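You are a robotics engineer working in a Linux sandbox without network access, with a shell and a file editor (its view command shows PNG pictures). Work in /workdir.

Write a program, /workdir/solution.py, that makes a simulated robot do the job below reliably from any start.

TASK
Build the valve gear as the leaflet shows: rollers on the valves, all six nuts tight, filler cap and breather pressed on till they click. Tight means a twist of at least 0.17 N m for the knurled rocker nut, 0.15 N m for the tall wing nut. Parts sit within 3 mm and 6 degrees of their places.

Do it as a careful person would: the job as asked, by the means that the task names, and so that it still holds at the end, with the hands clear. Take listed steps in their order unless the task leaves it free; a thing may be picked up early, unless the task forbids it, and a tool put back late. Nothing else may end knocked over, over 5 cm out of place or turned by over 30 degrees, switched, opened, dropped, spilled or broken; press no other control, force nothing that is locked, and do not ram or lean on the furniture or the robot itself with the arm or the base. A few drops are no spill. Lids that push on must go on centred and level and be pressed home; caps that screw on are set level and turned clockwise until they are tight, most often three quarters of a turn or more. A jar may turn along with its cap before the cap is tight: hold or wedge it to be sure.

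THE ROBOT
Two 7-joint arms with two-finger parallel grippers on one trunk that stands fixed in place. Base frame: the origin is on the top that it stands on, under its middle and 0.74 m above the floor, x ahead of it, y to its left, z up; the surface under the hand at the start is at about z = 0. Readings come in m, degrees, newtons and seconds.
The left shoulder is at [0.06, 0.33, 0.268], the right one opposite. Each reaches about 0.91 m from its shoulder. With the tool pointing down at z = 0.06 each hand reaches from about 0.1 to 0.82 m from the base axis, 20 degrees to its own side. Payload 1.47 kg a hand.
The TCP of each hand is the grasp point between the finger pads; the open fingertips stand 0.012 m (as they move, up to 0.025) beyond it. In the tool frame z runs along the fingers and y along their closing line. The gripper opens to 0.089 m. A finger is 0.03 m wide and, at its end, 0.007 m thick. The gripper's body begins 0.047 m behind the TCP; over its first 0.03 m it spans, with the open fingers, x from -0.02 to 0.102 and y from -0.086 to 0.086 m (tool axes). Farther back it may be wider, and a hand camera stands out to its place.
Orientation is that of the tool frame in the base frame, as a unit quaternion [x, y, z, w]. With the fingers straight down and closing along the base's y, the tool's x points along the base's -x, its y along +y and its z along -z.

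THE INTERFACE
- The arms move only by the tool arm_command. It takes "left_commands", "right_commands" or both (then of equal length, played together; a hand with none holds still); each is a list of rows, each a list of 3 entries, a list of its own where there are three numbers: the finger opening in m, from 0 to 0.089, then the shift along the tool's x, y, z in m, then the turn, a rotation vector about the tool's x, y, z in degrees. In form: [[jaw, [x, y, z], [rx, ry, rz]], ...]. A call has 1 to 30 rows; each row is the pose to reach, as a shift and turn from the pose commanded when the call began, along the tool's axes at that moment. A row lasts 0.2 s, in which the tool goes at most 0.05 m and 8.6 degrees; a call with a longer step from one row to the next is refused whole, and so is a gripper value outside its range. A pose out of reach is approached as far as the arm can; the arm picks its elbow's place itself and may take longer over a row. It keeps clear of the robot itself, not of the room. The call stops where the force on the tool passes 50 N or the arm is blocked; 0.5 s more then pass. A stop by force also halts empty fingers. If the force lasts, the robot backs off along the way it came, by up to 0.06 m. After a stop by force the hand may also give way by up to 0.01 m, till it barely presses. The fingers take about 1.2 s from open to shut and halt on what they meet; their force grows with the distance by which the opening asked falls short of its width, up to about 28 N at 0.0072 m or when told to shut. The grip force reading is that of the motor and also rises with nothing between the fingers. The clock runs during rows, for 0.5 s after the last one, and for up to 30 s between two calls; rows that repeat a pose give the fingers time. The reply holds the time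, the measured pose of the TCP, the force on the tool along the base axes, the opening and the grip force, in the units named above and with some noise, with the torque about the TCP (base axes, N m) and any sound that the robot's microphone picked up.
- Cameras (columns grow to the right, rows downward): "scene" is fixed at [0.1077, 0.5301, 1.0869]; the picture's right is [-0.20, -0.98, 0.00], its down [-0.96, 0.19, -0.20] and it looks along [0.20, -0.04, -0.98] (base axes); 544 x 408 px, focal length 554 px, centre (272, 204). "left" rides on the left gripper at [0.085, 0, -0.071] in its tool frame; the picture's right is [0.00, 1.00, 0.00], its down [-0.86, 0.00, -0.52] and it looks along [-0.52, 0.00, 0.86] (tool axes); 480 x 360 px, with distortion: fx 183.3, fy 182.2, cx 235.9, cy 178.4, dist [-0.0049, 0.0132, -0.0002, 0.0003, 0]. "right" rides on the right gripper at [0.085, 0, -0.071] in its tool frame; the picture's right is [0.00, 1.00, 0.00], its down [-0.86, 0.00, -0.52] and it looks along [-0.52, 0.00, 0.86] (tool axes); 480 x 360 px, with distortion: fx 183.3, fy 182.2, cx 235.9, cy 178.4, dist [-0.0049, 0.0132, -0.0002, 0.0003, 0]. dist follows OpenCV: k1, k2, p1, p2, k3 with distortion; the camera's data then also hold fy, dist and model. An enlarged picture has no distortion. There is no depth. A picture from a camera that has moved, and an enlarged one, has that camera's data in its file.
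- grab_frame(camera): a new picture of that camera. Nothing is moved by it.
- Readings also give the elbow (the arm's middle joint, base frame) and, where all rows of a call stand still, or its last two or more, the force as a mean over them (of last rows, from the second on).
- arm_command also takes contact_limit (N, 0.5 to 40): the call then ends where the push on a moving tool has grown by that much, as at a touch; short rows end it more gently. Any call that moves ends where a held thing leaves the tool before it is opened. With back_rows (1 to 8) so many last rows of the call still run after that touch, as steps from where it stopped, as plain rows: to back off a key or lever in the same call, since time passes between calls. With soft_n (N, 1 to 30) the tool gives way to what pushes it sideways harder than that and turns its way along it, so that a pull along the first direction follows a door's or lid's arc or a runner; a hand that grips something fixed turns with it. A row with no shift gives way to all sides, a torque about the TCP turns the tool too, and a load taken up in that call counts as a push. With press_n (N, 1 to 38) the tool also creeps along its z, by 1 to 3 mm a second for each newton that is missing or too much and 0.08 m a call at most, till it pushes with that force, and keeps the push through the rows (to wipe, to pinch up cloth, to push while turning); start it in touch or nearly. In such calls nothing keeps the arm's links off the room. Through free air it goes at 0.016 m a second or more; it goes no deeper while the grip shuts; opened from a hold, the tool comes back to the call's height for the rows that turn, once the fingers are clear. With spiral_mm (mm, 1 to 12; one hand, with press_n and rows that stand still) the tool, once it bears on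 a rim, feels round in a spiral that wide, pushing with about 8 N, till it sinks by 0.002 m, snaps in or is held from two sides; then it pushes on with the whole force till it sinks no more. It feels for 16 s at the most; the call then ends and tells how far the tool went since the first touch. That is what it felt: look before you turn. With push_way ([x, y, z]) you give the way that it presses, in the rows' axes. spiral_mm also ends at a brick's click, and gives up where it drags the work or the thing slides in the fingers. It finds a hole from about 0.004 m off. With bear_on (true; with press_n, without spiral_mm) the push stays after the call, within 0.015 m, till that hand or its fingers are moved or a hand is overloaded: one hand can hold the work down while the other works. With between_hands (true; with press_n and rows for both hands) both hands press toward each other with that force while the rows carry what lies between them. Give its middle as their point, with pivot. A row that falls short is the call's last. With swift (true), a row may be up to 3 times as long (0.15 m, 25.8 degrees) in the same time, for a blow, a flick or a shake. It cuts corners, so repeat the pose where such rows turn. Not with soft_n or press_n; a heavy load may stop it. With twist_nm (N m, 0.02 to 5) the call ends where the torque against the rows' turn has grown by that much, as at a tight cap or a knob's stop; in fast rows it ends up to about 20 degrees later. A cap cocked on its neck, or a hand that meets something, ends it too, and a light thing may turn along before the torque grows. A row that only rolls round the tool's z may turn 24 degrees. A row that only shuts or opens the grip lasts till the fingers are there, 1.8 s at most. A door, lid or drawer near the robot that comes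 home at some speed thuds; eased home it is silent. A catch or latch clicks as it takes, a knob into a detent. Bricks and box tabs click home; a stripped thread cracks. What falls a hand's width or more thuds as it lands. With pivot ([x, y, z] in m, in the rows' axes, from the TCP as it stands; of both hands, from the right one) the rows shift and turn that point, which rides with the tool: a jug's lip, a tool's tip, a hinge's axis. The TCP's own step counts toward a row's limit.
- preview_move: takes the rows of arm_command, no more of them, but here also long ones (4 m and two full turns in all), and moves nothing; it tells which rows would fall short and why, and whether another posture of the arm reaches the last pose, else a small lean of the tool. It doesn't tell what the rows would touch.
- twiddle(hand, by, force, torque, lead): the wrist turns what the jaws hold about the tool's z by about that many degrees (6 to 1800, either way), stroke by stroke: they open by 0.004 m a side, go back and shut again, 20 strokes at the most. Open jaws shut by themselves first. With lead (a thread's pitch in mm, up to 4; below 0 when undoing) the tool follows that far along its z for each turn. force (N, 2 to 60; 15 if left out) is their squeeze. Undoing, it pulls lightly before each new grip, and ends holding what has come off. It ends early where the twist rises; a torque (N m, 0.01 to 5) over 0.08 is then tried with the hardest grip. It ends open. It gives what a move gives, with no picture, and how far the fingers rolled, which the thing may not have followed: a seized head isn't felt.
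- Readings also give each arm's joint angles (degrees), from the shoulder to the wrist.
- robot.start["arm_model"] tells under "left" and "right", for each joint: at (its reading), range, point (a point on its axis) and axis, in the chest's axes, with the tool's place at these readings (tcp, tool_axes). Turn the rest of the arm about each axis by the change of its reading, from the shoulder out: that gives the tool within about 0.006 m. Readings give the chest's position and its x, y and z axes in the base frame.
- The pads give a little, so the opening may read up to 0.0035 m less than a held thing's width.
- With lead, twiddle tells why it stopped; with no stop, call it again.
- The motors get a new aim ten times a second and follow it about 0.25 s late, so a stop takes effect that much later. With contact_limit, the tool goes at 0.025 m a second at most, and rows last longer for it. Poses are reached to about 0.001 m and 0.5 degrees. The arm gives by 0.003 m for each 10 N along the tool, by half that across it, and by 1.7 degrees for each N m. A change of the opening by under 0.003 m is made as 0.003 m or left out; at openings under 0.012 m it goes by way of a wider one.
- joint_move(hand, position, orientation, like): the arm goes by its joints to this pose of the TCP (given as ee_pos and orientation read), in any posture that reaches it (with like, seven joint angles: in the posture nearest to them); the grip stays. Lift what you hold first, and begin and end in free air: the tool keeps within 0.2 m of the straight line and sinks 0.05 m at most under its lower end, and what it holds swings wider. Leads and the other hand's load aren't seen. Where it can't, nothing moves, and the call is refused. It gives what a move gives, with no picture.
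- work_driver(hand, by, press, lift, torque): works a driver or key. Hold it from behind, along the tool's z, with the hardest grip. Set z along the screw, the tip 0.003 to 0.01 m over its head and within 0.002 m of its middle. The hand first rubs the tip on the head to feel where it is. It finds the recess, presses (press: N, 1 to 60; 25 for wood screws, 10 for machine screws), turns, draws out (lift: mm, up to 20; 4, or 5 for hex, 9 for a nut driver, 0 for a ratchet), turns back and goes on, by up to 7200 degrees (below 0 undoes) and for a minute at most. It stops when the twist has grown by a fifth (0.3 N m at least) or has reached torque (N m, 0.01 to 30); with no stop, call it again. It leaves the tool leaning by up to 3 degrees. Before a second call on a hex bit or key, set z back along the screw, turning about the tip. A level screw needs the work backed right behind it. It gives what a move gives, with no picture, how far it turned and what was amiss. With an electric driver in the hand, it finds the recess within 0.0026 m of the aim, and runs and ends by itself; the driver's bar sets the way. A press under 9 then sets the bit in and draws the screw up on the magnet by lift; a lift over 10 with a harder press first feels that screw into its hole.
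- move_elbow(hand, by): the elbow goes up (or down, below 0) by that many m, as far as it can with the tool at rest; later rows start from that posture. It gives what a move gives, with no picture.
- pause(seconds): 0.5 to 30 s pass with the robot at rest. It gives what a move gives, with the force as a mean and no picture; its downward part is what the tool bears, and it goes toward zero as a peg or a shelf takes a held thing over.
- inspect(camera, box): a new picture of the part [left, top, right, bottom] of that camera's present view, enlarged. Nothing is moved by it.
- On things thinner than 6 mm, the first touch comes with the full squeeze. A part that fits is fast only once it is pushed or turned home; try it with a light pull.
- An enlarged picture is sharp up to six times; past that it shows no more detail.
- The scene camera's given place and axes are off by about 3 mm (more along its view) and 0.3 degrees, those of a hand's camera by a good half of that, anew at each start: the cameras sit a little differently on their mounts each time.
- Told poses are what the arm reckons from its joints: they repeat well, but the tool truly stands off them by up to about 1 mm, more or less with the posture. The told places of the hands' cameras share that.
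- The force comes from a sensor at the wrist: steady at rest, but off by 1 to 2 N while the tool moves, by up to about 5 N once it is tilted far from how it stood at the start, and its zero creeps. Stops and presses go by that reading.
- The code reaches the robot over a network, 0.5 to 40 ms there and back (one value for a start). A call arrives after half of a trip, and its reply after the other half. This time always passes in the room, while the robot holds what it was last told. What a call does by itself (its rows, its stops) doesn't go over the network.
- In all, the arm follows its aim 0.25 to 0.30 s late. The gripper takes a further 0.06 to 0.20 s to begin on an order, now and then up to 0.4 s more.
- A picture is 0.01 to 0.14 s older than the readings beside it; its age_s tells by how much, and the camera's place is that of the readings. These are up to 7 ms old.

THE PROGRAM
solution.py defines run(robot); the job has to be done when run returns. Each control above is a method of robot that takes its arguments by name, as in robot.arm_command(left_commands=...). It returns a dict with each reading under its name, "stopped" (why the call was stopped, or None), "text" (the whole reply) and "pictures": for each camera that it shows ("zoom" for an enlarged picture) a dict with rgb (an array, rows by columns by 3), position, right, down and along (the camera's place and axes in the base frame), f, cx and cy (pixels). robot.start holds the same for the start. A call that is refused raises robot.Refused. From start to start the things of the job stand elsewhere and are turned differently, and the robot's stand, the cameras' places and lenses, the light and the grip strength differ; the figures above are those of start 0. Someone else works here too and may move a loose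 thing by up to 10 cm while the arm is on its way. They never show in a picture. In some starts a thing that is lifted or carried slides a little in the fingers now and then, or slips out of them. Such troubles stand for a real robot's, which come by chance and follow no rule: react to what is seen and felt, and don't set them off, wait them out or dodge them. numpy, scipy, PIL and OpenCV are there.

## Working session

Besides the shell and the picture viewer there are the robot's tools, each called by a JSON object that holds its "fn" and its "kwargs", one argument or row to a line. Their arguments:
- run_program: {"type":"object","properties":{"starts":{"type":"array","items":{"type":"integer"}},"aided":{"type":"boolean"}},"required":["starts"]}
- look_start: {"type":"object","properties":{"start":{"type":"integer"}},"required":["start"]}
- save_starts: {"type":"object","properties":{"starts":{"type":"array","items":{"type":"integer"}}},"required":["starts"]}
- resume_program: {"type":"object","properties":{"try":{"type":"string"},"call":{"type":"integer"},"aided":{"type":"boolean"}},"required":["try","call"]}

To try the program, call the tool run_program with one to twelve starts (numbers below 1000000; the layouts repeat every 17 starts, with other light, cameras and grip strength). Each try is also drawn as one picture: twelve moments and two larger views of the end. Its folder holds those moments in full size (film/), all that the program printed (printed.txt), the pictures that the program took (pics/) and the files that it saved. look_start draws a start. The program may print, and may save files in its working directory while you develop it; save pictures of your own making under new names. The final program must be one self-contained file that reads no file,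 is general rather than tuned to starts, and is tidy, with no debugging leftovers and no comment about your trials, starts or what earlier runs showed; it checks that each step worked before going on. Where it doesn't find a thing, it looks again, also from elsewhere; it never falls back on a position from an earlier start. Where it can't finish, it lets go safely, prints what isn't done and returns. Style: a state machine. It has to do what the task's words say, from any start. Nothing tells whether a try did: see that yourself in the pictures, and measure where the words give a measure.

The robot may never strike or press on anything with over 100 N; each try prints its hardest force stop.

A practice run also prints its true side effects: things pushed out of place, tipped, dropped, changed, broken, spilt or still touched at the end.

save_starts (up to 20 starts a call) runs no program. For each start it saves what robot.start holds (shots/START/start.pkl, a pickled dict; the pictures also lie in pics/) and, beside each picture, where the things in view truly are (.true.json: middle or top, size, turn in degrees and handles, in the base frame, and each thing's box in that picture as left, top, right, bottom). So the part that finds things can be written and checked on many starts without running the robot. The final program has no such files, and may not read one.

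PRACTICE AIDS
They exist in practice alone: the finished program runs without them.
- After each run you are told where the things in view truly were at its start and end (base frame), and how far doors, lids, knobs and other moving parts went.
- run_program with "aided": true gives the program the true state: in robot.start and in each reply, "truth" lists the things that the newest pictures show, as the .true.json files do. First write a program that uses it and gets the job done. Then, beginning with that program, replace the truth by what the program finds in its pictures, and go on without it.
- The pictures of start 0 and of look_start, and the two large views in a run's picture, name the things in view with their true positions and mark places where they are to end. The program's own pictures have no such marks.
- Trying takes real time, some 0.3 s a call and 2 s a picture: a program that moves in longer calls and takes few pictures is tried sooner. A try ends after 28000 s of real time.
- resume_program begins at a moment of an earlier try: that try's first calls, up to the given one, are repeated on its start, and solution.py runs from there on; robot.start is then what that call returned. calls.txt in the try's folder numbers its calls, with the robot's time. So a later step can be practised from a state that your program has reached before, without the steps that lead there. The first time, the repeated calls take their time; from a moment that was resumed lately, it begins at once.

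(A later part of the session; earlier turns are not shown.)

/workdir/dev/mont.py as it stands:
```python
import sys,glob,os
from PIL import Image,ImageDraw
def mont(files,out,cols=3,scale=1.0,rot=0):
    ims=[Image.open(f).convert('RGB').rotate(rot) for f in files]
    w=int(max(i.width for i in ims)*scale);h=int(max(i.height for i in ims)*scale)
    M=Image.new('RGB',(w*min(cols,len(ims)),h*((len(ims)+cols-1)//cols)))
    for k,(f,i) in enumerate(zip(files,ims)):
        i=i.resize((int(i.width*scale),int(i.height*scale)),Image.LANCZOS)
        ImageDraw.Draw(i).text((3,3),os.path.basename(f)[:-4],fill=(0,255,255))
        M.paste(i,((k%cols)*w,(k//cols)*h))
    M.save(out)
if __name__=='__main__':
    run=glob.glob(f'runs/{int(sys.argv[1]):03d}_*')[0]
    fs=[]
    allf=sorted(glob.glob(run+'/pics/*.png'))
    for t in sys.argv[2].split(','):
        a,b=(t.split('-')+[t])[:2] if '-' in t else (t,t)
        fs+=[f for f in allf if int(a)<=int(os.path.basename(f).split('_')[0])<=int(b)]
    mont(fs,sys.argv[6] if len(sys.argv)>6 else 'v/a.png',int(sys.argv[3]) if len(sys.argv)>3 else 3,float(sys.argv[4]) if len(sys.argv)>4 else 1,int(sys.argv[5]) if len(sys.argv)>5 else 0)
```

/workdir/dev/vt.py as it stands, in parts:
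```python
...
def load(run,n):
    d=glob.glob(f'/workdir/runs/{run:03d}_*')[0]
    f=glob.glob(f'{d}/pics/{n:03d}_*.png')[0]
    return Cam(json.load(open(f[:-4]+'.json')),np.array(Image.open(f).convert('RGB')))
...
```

View /workdir/v/a.png

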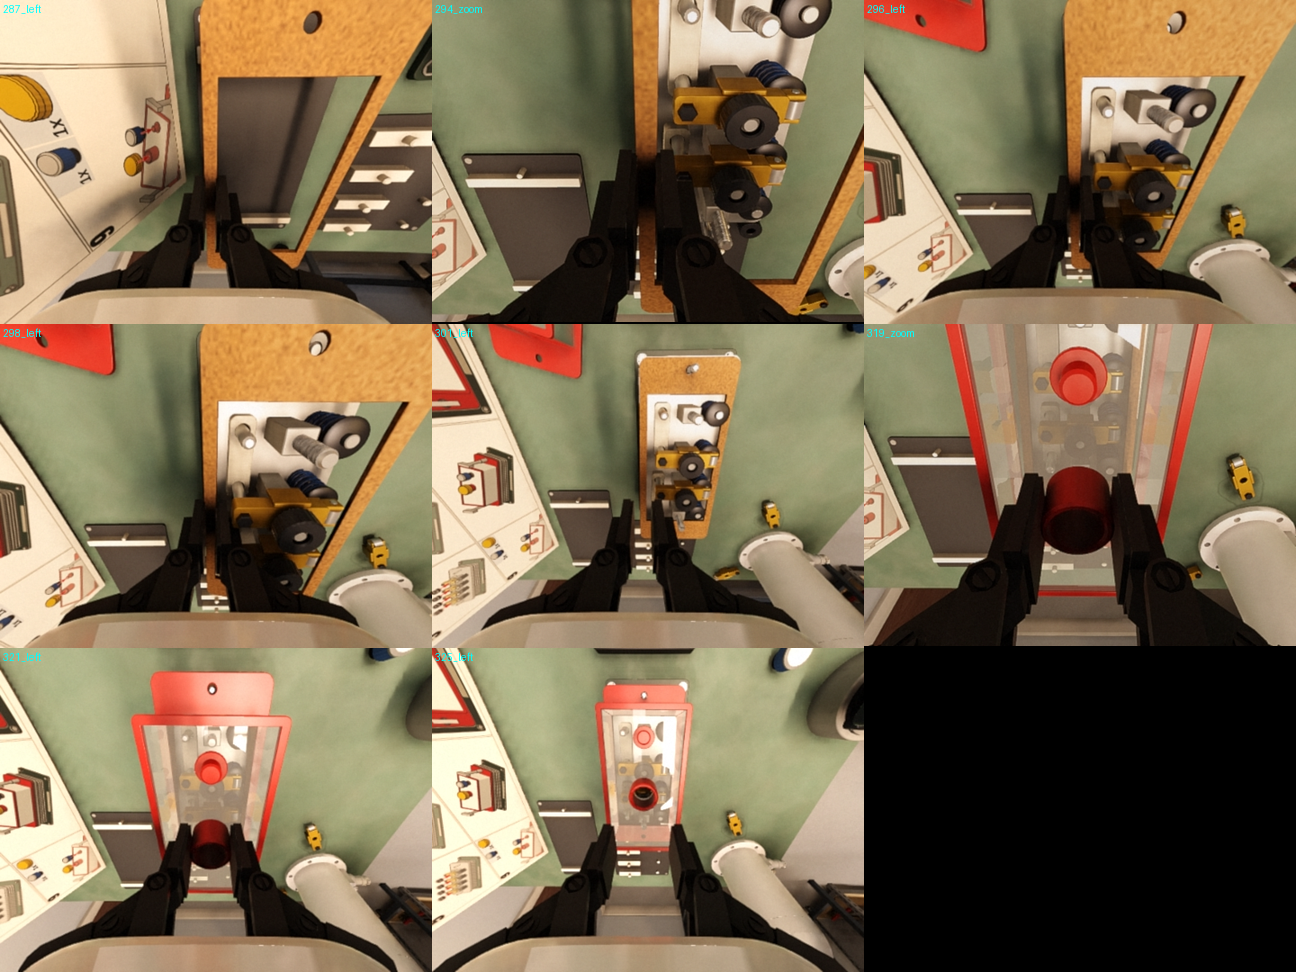

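View /workdir/start0/pics/000_scene.png

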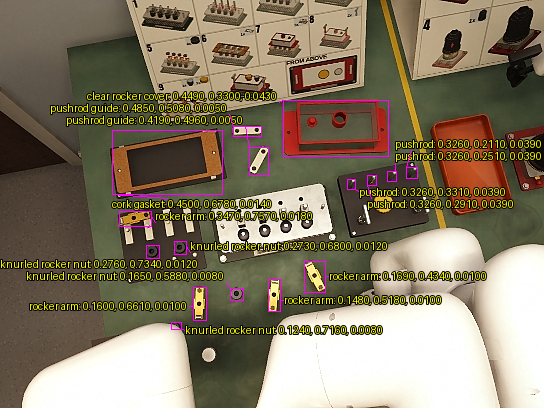

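```bash
cd /workdir; python3 - <<'E'
import json,pickle,glob,numpy as np
t=json.load(open(glob.glob('shots/4/pics/*scene.true.json')[0]))
print(type(t), t.keys() if isinstance(t,dict) else len(t))
for x in (t if isinstance(t,list) else t.get('things',[]))[:17]: print(json.dumps(x)[:330])
st=pickle.load(open('shots/4/start.pkl','rb'))
print(st.keys()); print(st['arm_model']['left']); print({k:(v if k!='rgb' else v.shape) for k,v in st['pictures']['left'].items()})
for s in range(17):
    st=pickle.load(open(f'shots/{s}/start.pkl','rb')); print(s,st['left_ee_pos'],st['right_ee_pos'],st['chest position'],np.round(st['pictures']['scene']['position'],2))
E
```

```text
<class 'dict'> dict_keys(['time_s', 'things'])
{"name": "pushrod", "centre": [0.276, 0.28, 0.039], "size": [0.008, 0.008, 0.07], "yaw": -90.0, "tilt": 0, "foot_top_z": [0.004, 0.074], "box": [271, 153, 274, 171]}
{"name": "rocker arm", "centre": [0.113, 0.696, 0.01], "size": [0.021, 0.061, 0.02], "yaw": 74.0, "tilt": 0, "foot_top_z": [0.0, 0.02], "box": [289, 322, 322, 345]}
{"name": "pushrod", "centre": [0.276, 0.24, 0.039], "size": [0.008, 0.008, 0.07], "yaw": -90.0, "tilt": 0, "foot_top_z": [0.004, 0.074], "box": [275, 144, 278, 161]}
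{"name": "rocker arm", "centre": [0.191, 0.761, 0.01], "size": [0.021, 0.061, 0.02], "yaw": 86.0, "tilt": 0, "foot_top_z": [0.0, 0.02], "box": [237, 347, 272, 366]}
{"name": "pushrod", "centre": [0.276, 0.2, 0.039], "size": [0.008, 0.008, 0.07], "yaw": -90.0, "tilt": 0, "foot_top_z": [0.004, 0.074], "box": [278, 134, 281, 152]}
{"name": "rocker arm", "centre": [0.411, 0.417, 0.011], "size": [0.021, 0.061, 0.02], "yaw": -110.0, "tilt": 10, "foot_top_z": [-0.004, 0.027], "box": [192, 191, 215, 210]}
{"name": "pushrod", "centre": [0.276, 0.16, 0.039], "size": [0.008, 0.008, 0.07], "yaw": -90.0, "tilt": 0, "foot_top_z": [0.004, 0.074], "box": [282, 126, 285, 143]}
{"name": "rocker arm", "centre": [0.068, 0.502, 0.01], "size": [0.021, 0.061, 0.02], "yaw": 109.0, "tilt": 0, "foot_top_z": [0.0, 0.02], "box": [329, 250, 359, 263]}
{"name": "pushrod guide", "centre": [0.359, 0.441, 0.005], "size": [0.058, 0.016, 0.01], "yaw": -116.0, "tilt": 0, "foot_top_z": [0.0, 0.01], "box": [211, 204, 232, 222]}
{"name": "pushrod guide", "centre": [0.437, 0.42, 0.005], "size": [0.058, 0.016, 0.01], "yaw": -117.0, "tilt": 0, "foot_top_z": [0.0, 0.01], "box": [182, 193, 203, 211]}
{"name": "cork gasket", "centre": [0.392, 0.575, 0.01], "size": [0.212, 0.094, 0.004], "yaw": 79.0, "tilt": 5, "foot_top_z": [0.004, 0.017], "box": [138, 213, 228, 301]}
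{"name": "clear rocker cover", "centre": [0.412, 0.253, 0.043], "size": [0.212, 0.094, 0.086], "yaw": -90.0, "tilt": 0, "foot_top_z": [0.0, 0.086], "box": [195, 124, 252, 191]}
{"name": "knurled rocker nut", "centre": [0.33, 0.725, 0.011], "size": [0.023, 0.023, 0.015], "yaw": 90.0, "tilt": 90, "foot_top_z": [-0.005, 0.027], "box": [181, 314, 192, 328]}
{"name": "knurled rocker nut", "centre": [0.125, 0.401, 0.008], "size": [0.023, 0.023, 0.015], "yaw": -99.0, "tilt": 0, "foot_top_z": [0.0, 0.015], "box": [319, 212, 329, 222]}
{"name": "knurled rocker nut", "centre": [0.302, 0.442, 0.008], "size": [0.023, 0.023, 0.015], "yaw": 173.0, "tilt": 8, "foot_top_z": [-0.001, 0.018], "box": [239, 211, 247, 221]}
{"name": "knurled rocker nut", "centre": [0.049, 0.591, 0.008], "size": [0.023, 0.023, 0.015], "yaw": 157.0, "tilt": 0, "foot_top_z": [0.0, 0.015], "box": [342, 286, 354, 299]}
dict_keys(['stopped', 'text', 't', 'left_ee_pos', 'left_orientation', 'left_wrist_force', 'left_torque', 'left_width', 'left_grip_force', 'left_joint angles', 'left_elbow', 'right_ee_pos', 'right_orientation', 'right_wrist_force', 'right_torque', 'right_width', 'right_grip_force', 'right_joint angles', 'right_elbow', 'chest position', 'chest axes', 'pictures', 'arm_model'])
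{'at': [-36.6, -24.65, 10.06, 130.82, 4.4, 73.53, 151.3], 'range': [[-175.0, 175.0], [-116.0, 118.0], [-175.0, 175.0], [-3.0, 181.0], [-175.0, 175.0], [-95.0, 178.0], [-175.0, 175.0]], 'point': [[0.06, 0.33, 0.0], [0.06, 0.33, 0.0], [-0.0381, 0.2571, 0.2663], [0.0051, 0.2778, 0.2879], [0.3153, 0.4408, 0.265], [0.3153, 0.4408, 0.265], [0.382, 0.4772, 0.168]], 'axis': [[0.0, 0.0, -1.0], [-0.5963, 0.8028, 0.0], [0.3348, 0.2487, -0.9089], [-0.4597, 0.8851, 0.0729], [-0.8414, -0.4603, 0.2833], [-0.4801, 0.8772, -0.0007], [-0.0006, 0.0004, 1.0]], 'slides': [False, False, False, False, False, False, False], 'tcp': [0.3821, 0.4771, 0.0182], 'tool_axes': [[-1.0, 0.0001, -0.0006], [0.0001, 1.0, -0.0004], [0.0006, -0.0004, -1.0]]}
{'position': array([0.296 , 0.4779, 0.357 ]), 'right': array([7.e-04, 1.e+00, 4.e-04]), 'down': array([ 8.546e-01, -8.000e-04,  5.192e-01]), 'along': array([ 5.192e-01, -1.000e-04, -8.546e-01]), 'f': 183.3, 'cx': 235.9, 'cy': 178.4, 'fy': 182.2, 'dist': array([-0.0049,  0.0132, -0.0002,  0.0003,  0.    ]), 'model': 'radial', 'age_s': 0.095, 'rgb': (360, 480, 3)}
0 [0.0678, 0.7297, 0.2921] [0.3879, 0.0523, 0.3064] [0.0001, 0.0001, 0.268] [0.11 0.53 1.09]
1 [0.0685, 0.7298, 0.3122] [0.3856, 0.0679, 0.3183] [0.0, 0.0001, 0.2681] [-0.33 -0.56  0.87]
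2 [0.3849, 0.0729, 0.3269] [0.3994, -0.2334, 0.3236] [0.0001, 0.0001, 0.2678] [-0.14 -0.36  0.9 ]
3 [0.0683, 0.7306, 0.3645] [0.3858, 0.0647, 0.2958] [0.0001, -0.0001, 0.2679] [0.   1.15 0.67]
4 [0.3823, 0.4771, 0.2863] [0.3192, 0.0286, 0.3683] [0.0, 0.0001, 0.2681] [0.08 1.08 0.72]
5 [0.351, 0.3014, 0.3489] [0.4624, 0.023, 0.3517] [0.0, 0.0002, 0.268] [-0.05 -0.16  0.88]
6 [0.0681, 0.7303, 0.3317] [0.3897, 0.0424, 0.3228] [0.0001, 0.0, 0.268] [0.06 0.91 0.9 ]
7 [0.0685, 0.7301, 0.2866] [0.3181, 0.0384, 0.3911] [0.0002, 0.0001, 0.268] [-0.03  1.19  1.07]
8 [0.3903, 0.508, 0.2899] [0.4625, 0.0207, 0.3382] [0.0, 0.0003, 0.268] [-0.13  0.95  0.73]
9 [0.0681, 0.73, 0.3925] [0.4629, 0.0067, 0.3173] [-0.0001, -0.0001, 0.268] [-0.44  1.1   0.71]
10 [0.0678, 0.7298, 0.3611] [0.3876, 0.0513, 0.3359] [0.0001, 0.0, 0.2682] [0.07 1.07 0.86]
11 [0.3366, 0.4778, 0.3491] [0.3173, 0.0466, 0.3901] [0.0001, -0.0, 0.2681] [-0.13  0.99  0.6 ]
12 [0.3322, 0.207, 0.3777] [0.3735, -0.1197, 0.3092] [0.0001, -0.0, 0.2681] [0.09 0.04 1.07]
13 [0.069, 0.7301, 0.3726] [0.3895, 0.039, 0.3363] [-0.0002, 0.0001, 0.2681] [-0.01  1.42  0.93]
14 [0.0683, 0.7304, 0.2949] [0.4634, 0.0131, 0.2912] [0.0001, 0.0001, 0.2681] [0.05 1.05 0.87]
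15 [0.0682, 0.7302, 0.3626] [0.3915, 0.0173, 0.3679] [0.0, -0.0001, 0.2681] [-0.42  1.73  1.04]
16 [0.3845, 0.4121, 0.3519] [0.4621, -0.0243, 0.3616] [-0.0, 0.0001, 0.268] [0.12 0.92 0.63]
```

```bash
cd /workdir; python3 - <<'E'
import sys; sys.path.insert(0,'dev')
from mont import mont
import glob
mont([glob.glob(f'shots/{s}/pics/*scene.png')[0] for s in range(1,17)],'v/a.png',4,0.72)
E
```

```text
(no output)
```

View /workdir/v/a.png

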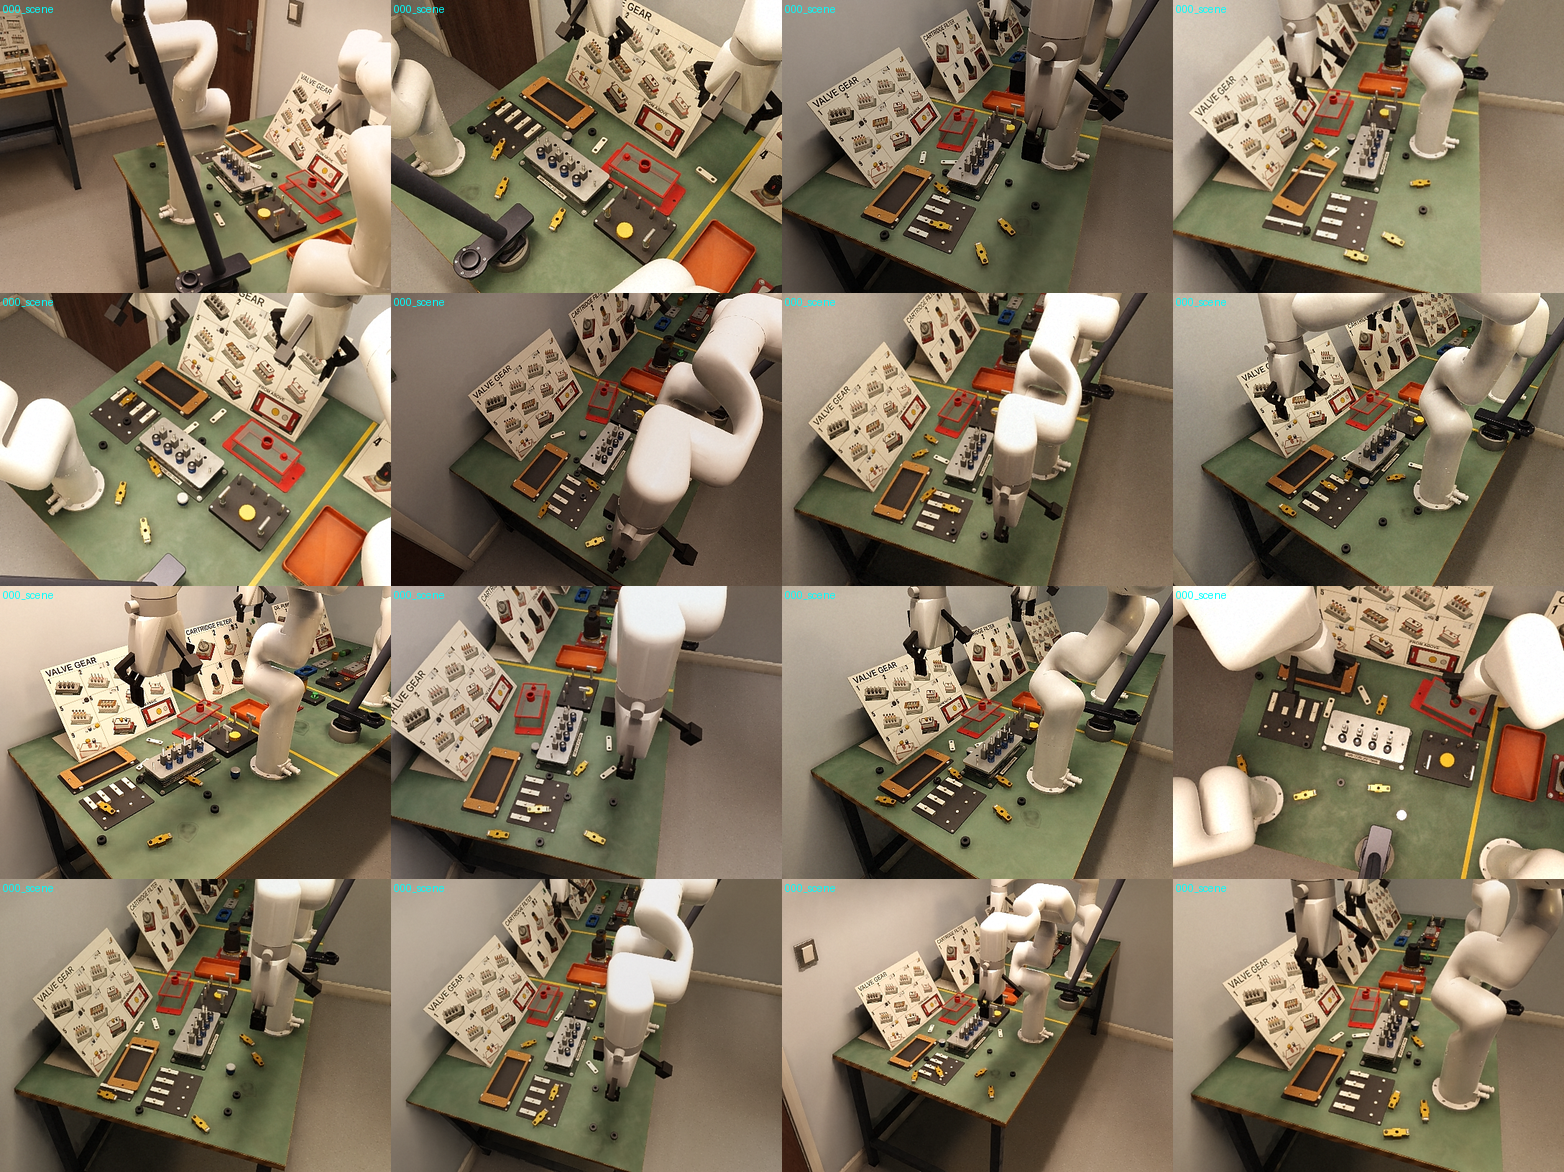

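```bash
cd /workdir; python3 - <<'E'
import json,pickle,glob,numpy as np
T={}
for s in range(17):
    th={}
    for f in glob.glob(f'shots/{s}/pics/*.true.json'):
        for x in json.load(open(f))['things']: th[(x['name'],tuple(x['centre']))]=x
    th=list(th.values())
    rods=[x['centre'] for x in th if x['name']=='pushrod']
    H=np.array([rods[0][0]-0.036,max(r[1] for r in rods)+0.161]) if len(rods)==4 else None
    T[s]=dict(H=H,things=th)
    out=[]
    for x in th:
        if x['name']=='pushrod': continue
        c=np.array(x['centre']); r=np.hypot(c[0]-0.06,c[1]-0.33); n={'rocker arm':'R','pushrod guide':'G','knurled rocker nut':'N','cork gasket':'K','clear rocker cover':'C'}[x['name']]
        d=c[:2]-H if H is not None else c[:2]
        fl=''
        if x['tilt']: fl+=f"T{x['tilt']}"
        if r<0.17: fl+=f" r{r:.3f}"
        if n in 'RGN' and c[2]>{'R':.0105,'G':.0055,'N':.0085}[n]: fl+=f" z{c[2]}"
        if fl or n=='C': out.append(f"{n}({d[0]:.3f},{d[1]:.3f},{x['yaw']:.0f}){fl}")
    print(s,H,len(th),' '.join(out))
pickle.dump(T,open('dev/truth.pkl','wb'))
E
```

```text
0 [0.29  0.492] 16 R(-0.121,-0.058,106) r0.151 R(0.057,0.265,-178) z0.018 C(0.159,-0.162,81) N(-0.014,0.242,-64) z0.012 N(-0.017,0.188,73) z0.012
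1 [0.29  0.391] 16 R(-0.173,0.086,-42) r0.158 R(-0.017,0.251,-26) z0.014 G(-0.155,-0.148,-96) r0.115 K(0.134,0.222,-84)T7 C(0.158,-0.191,-87) N(-0.126,-0.082,62) r0.106 N(-0.107,0.007,-103) r0.141Traceback (most recent call last):
  File "<stdin>", line 14, in <module>
KeyError: 'tall wing nut'
```

```bash
cd /workdir; python3 - <<'E'
import json,pickle,glob,numpy as np
T={}
for s in range(17):
    th={}
    for f in glob.glob(f'shots/{s}/pics/*.true.json'):
        for x in json.load(open(f))['things']: th[(x['name'],tuple(x['centre']))]=x
    th=list(th.values())
    rods=[x['centre'] for x in th if x['name']=='pushrod']
    H=np.array([rods[0][0]-0.036,max(r[1] for r in rods)+0.161]) if len(rods)==4 else None
    T[s]=dict(H=H,things=th)
    out=[]
    for x in th:
        if x['name']=='pushrod': continue
        c=np.array(x['centre']); r=np.hypot(c[0]-0.06,c[1]-0.33); n={'rocker arm':'R','pushrod guide':'G','knurled rocker nut':'N','cork gasket':'K','clear rocker cover':'C'}.get(x['name'],x['name'])
        d=c[:2]-H if H is not None else c[:2]
        fl=''
        if x['tilt']: fl+=f"T{x['tilt']}"
        if r<0.17: fl+=f" r{r:.3f}"
        if n in 'RGN' and c[2]>{'R':.0105,'G':.0055,'N':.0085}[n]: fl+=f" z{c[2]}"
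        if fl or n=='C' or len(n)>1: out.append(f"{n}({d[0]:.3f},{d[1]:.3f},{x['yaw']:.0f}){fl}")
    print(s,H,len(th),' '.join(out))
pickle.dump(T,open('dev/truth.pkl','wb'))
E
```

```text
0 [0.29  0.492] 16 R(-0.121,-0.058,106) r0.151 R(0.057,0.265,-178) z0.018 C(0.159,-0.162,81) N(-0.014,0.242,-64) z0.012 N(-0.017,0.188,73) z0.012
1 [0.29  0.391] 16 R(-0.173,0.086,-42) r0.158 R(-0.017,0.251,-26) z0.014 G(-0.155,-0.148,-96) r0.115 K(0.134,0.222,-84)T7 C(0.158,-0.191,-87) N(-0.126,-0.082,62) r0.106 N(-0.107,0.007,-103) r0.141
2 [0.24  0.042] 16 R(-0.070,0.183,-75)T15 r0.152 z0.013 C(0.112,-0.159,94) N(-0.065,0.235,60) r0.127 z0.012 N(-0.073,0.293,-95) r0.107 tall wing nut(-0.036,-0.166,-90)
3 [0.29  0.491] 16 R(-0.009,0.247,-81)T4 z0.017 R(0.053,0.127,-108)T18 z0.013 C(0.141,-0.156,-82)
4 [0.24  0.441] 16 R(0.171,-0.024,-110)T10 z0.011 K(0.152,0.134,79)T5 C(0.172,-0.188,-90) N(0.090,0.284,90)T90 z0.011 N(-0.115,-0.040,-99) r0.096 N(0.062,0.001,173)T8
5 [0.29  0.191] 16 R(-0.066,0.032,-19)T18 z0.013 R(0.038,0.244,-90) z0.018 R(-0.174,0.046,-57) r0.109 C(0.149,-0.156,-91) N(-0.014,0.193,23) z0.012 N(-0.109,0.187,175) r0.130 tall wing nut(-0.036,-0.166,-90)
6 [0.29  0.392] 16 R(0.060,0.304,-179)T21 z0.013 R(-0.025,0.139,79)T12 z0.012 G(-0.103,-0.087,141) r0.129 C(0.136,-0.215,-76) N(-0.023,0.194,-87) z0.012
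7 [0.29  0.391] 16 R(0.074,0.182,149)T18 z0.014 R(-0.015,0.205,-89)T4 z0.016 G(-0.147,0.068,151) r0.153 C(0.119,-0.188,-95) N(-0.048,0.272,14) z0.012 N(-0.129,-0.025,-149) r0.107
8 [0.29  0.292] 16 R(-0.107,0.054,-42) r0.124 R(0.037,0.203,-90) z0.018 R(0.016,0.133,-161)T9 z0.014 G(-0.136,-0.030,-167) r0.116 C(0.161,-0.195,-88) N(0.074,0.263,-117) z0.012 N(-0.220,0.126,21) r0.089
9 [0.24  0.541] 16 R(-0.010,0.264,101)T5 z0.015 C(0.143,-0.213,-81) N(0.029,0.127,170)T41 z0.01
10 [0.29  0.492] 16 R(-0.006,0.250,-74)T10 z0.016 G(-0.153,-0.027,-77) r0.155 C(0.137,-0.107,-81)
11 [0.24  0.341] 16 R(-0.078,0.079,78) r0.136 C(0.160,-0.174,-90) N(0.083,0.184,123)T24 z0.009 N(-0.158,0.118,-81) r0.131
12 [0.29  0.092] 16 R(-0.153,0.312,125) r0.107 R(-0.188,0.123,28) r0.122 C(0.142,-0.204,-103) N(-0.057,0.158,-146) z0.012 N(-0.014,0.229,-43) z0.012
13 [0.29  0.492] 16 R(0.172,0.305,-94)T12 z0.012 R(-0.157,-0.045,-124) r0.138 C(0.154,-0.208,-86)
14 [0.29  0.491] 16 R(-0.021,0.196,-1) z0.014 R(-0.009,0.288,-21) z0.014 R(-0.114,-0.061,-94) r0.153 C(0.160,-0.174,-90) N(-0.098,-0.137,-62) r0.134
15 [0.29  0.492] 16 R(-0.013,0.257,-124)T7 z0.015 G(-0.103,-0.104,121) r0.140 C(0.160,-0.174,-90)
16 [0.29  0.191] 16 R(-0.160,0.232,-166) r0.116 C(0.124,-0.163,-82) N(0.080,0.203,-104)T40 z0.009 N(-0.080,0.037,89)T90 z0.011 N(-0.111,0.061,-3) r0.142
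```

```bash
cd /workdir; cat runs/005_start11/solution.py | head -60; cut -c1-420 runs/005_start11/printed.txt | head -40; grep -h -o "fall short.\{0,400\}" runs/00[2-4]*/printed.txt | head -12
```

```text
import sys; sys.path.insert(0,'/workdir/dev')
from base import *
def run(robot):
    L=Arm(robot,'left'); Rr=Arm(robot,'right')
    o=Rr.go([0.25,-0.4,0.35])
    def jm(p,yaw,like):
        try:
            o=robot.joint_move(hand='left',position=p,orientation=Rot.from_matrix(Rdown(yaw)).as_quat().tolist(),like=like); L.upd(o); print('JM',o['t'],L.p,L.q,o['stopped'],o['text'][-400:])
        except robot.Refused as e: print('REF',e)
    def pv(p,yaw):
        d=L.R.T@(np.array(p)-L.p); rv=Rot.from_matrix(L.R.T@Rdown(yaw)).as_rotvec(degrees=True)
        o=robot.preview_move(left_commands=[[0.04,d.tolist(),rv.tolist()]]); print('PV',p,yaw,{k:v for k,v in o.items() if k!='text'},o['text'])
    pv([0.23,0.35,0.12],0); pv([0.23,0.35,0.12],180);pv([0.23,0.35,0.12],90); pv([0.16,0.35,0.02],90)
    jm([0.30,0.35,0.28],90,[0,-20,0,130,170,-70,90])
    robot.grab_frame(camera='scene')
    for p,yaw in (([0.23,0.35,0.25],90),([0.23,0.35,0.15],90),([0.23,0.29,0.15],90),([0.23,0.41,0.15],90),([0.23,0.35,0.15],150),([0.23,0.35,0.15],180),([0.23,0.35,0.15],90),([0.23,0.35,0.15],0),([0.23,0.35,0.15],-90),([0.4,0.5,0.15],-90),([0.4,0.65,0.15],-90),([0.1,0.6,0.15],-90),([0.1,0.48,0.1],-90),([0.1,0.6,0.2],-90),([0.3,0.4,0.2],-90),([0.28,0.05,0.2],-90)):
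        o=L.go(p,Rdown(yaw),jaw=0.03); print(p,yaw,o['t'],L.q,o['left_elbow'],o.get("left joints allow a turn about the tool's z of"))
        if p==[0.23,0.35,0.15]: robot.grab_frame(camera='scene')
PV [0.23, 0.35, 0.12] 0 {'stopped': None, 'left hand would fall short': "row 1 (row 1: the arm would meet the robot's body; short by 0.007 m and 0.0 degrees; another posture of the arm reaches the last pose)", 'pictures': {}} left hand would fall short: row 1 (row 1: the arm would meet the robot's body; short by 0.007 m and 0.0 degrees; another posture of the arm reaches the last pose)
PV [0.23, 0.35, 0.12] 180 {'stopped': None, 'left hand would fall short': 'row 1 (row 1: joint 2, 7 at its end (1 is at the shoulder); short by 0.13 m and 82.0 degrees; another posture of the arm reaches the last pose)', 'pictures': {}} left hand would fall short: row 1 (row 1: joint 2, 7 at its end (1 is at the shoulder); short by 0.13 m and 82.0 degrees; another posture of the arm reaches the last pose)
PV [0.23, 0.35, 0.12] 90 {'stopped': None, 'left hand would fall short': 'row 1 (row 1: joint 2, 7 at its end (1 is at the shoulder); short by 0.046 m and 14.0 degrees; another posture of the arm reaches the last pose)', 'pictures': {}} left hand would fall short: row 1 (row 1: joint 2, 7 at its end (1 is at the shoulder); short by 0.046 m and 14.0 degrees; another posture of the arm reaches the last pose)
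PV [0.16, 0.35, 0.02] 90 {'stopped': None, 'left hand would fall short': "row 1 (row 1: the arm would meet the robot's body; short by 0.192 m and 44.0 degrees; no clear posture reaches the last pose from here)", 'pictures': {}} left hand would fall short: row 1 (row 1: the arm would meet the robot's body; short by 0.192 m and 44.0 degrees; no clear posture reaches the last pose from here)
JM 7.8 [0.3004 0.3497 0.2797] [16.0, -17.1, -15.8, 125.2, 175.1, -71.5, 92.5] None _pos: [0.2495, -0.3995, 0.3496]
right_orientation: [0.0, 1.0, 0.0, 0.0]
right_wrist_force: [-0.1, 0.0, 0.3]
right_torque: [-0.01, 0.0, 0.0]
right_width: 0.0888
right_grip_force: 0.1
right_joint angles: [39.4, -66.6, -25.6, 135.6, -24.5, 107.2, -159.1]
right_elbow: [-0.1188, -0.506, 0.4279]
chest position: [0.0001, -0.0, 0.2681]
chest axes: [[1.0, -0.0001, 0.0], [0.0001, 1.0, 0.0], [0.0, 0.0, 1.0]]
[0.23, 0.35, 0.25] 90 9.0 [13.9, -31.4, -12.6, 141.4, 173.0, -69.3, 95.6] [-0.043, 0.367, 0.5451] [340.0, -80.0]
[0.23, 0.35, 0.15] 90 10.4 [13.5, -24.0, -14.8, 153.1, 172.3, -50.4, 94.9] [-0.0081, 0.36, 0.5561] [60.0, -80.0]
[0.23, 0.29, 0.15] 90 11.6 [26.0, -22.0, -9.8, 152.1, 175.5, -50.0, 109.4] [0.0089, 0.365, 0.559] [90.0, -60.0]
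[0.23, 0.41, 0.15] 90 13.1 [17.2, -24.2, -32.0, 150.8, 163.9, -51.1, 88.0] [-0.008, 0.3801, 0.554] [330.0, -100.0]
[0.23, 0.35, 0.15] 150 15.5 [6.0, -22.8, -8.8, 152.8, 175.2, -49.9, 151.1] [-0.0049, 0.3451, 0.5581] [120.0, -20.0]
[0.23, 0.35, 0.15] 180 16.9 [5.5, -23.3, -9.9, 153.0, 175.2, -49.9, 175.4] [-0.007, 0.346, 0.558] [150.0, 0.0]
[0.23, 0.35, 0.15] 90 19.9 [31.1, -26.6, -27.3, 153.4, 165.2, -51.7, 105.8] [-0.004, 0.3971, 0.5511] [60.0, -80.0]
[0.23, 0.35, 0.15] 0 23.8 [84.2, -62.6, -52.6, 160.1, 133.3, -75.4, 68.0] [0.076, 0.578, 0.4309] [260.0, -170.0]
[0.23, 0.35, 0.15] -90 26.9 [86.3, -65.2, -53.0, 160.8, 131.9, -77.6, -19.5] [0.085, 0.5851, 0.4201] [170.0, -80.0]
[0.4, 0.5, 0.15] -90 28.9 [95.0, -58.8, -86.7, 116.2, 119.8, -79.4, -60.6] [0.1341, 0.5731, 0.423] [120.0, -280.0]
[0.4, 0.65, 0.15] -90 30.5 [93.6, -61.7, -97.1, 91.1, 118.3, -83.0, -88.6] [0.1279, 0.5869, 0.4012] [90.0, -300.0]
[0.1, 0.6, 0.15] -90 32.9 [23.1, -58.5, -71.1, 141.0, 123.9, -76.5, -104.5] [-0.142, 0.4701, 0.4359] [80.0, -340.0]
[0.1, 0.48, 0.1] -90 34.5 [13.4, -58.6, -57.5, 167.9, 127.5, -65.7, -88.0] [-0.159, 0.428, 0.4449] [100.0, -140.0]
[0.1, 0.6, 0.2] -90 36.0 [21.6, -55.5, -65.6, 135.2, 130.8, -80.9, -108.9] [-0.136, 0.459, 0.4521] [70.0, -340.0]
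[0.3, 0.4, 0.2] -90 38.5 [52.2, -22.9, -53.4, 135.0, 158.8, -61.0, -78.3] [0.0409, 0.4229, 0.5499] [140.0, -270.0]
[0.28, 0.05, 0.2] -90 41.6 [171.0, -22.8, -103.8, 112.6, 155.2, -64.1, -12.3] [0.1908, 0.2989, 0.533] [200.0, -190.0]
```

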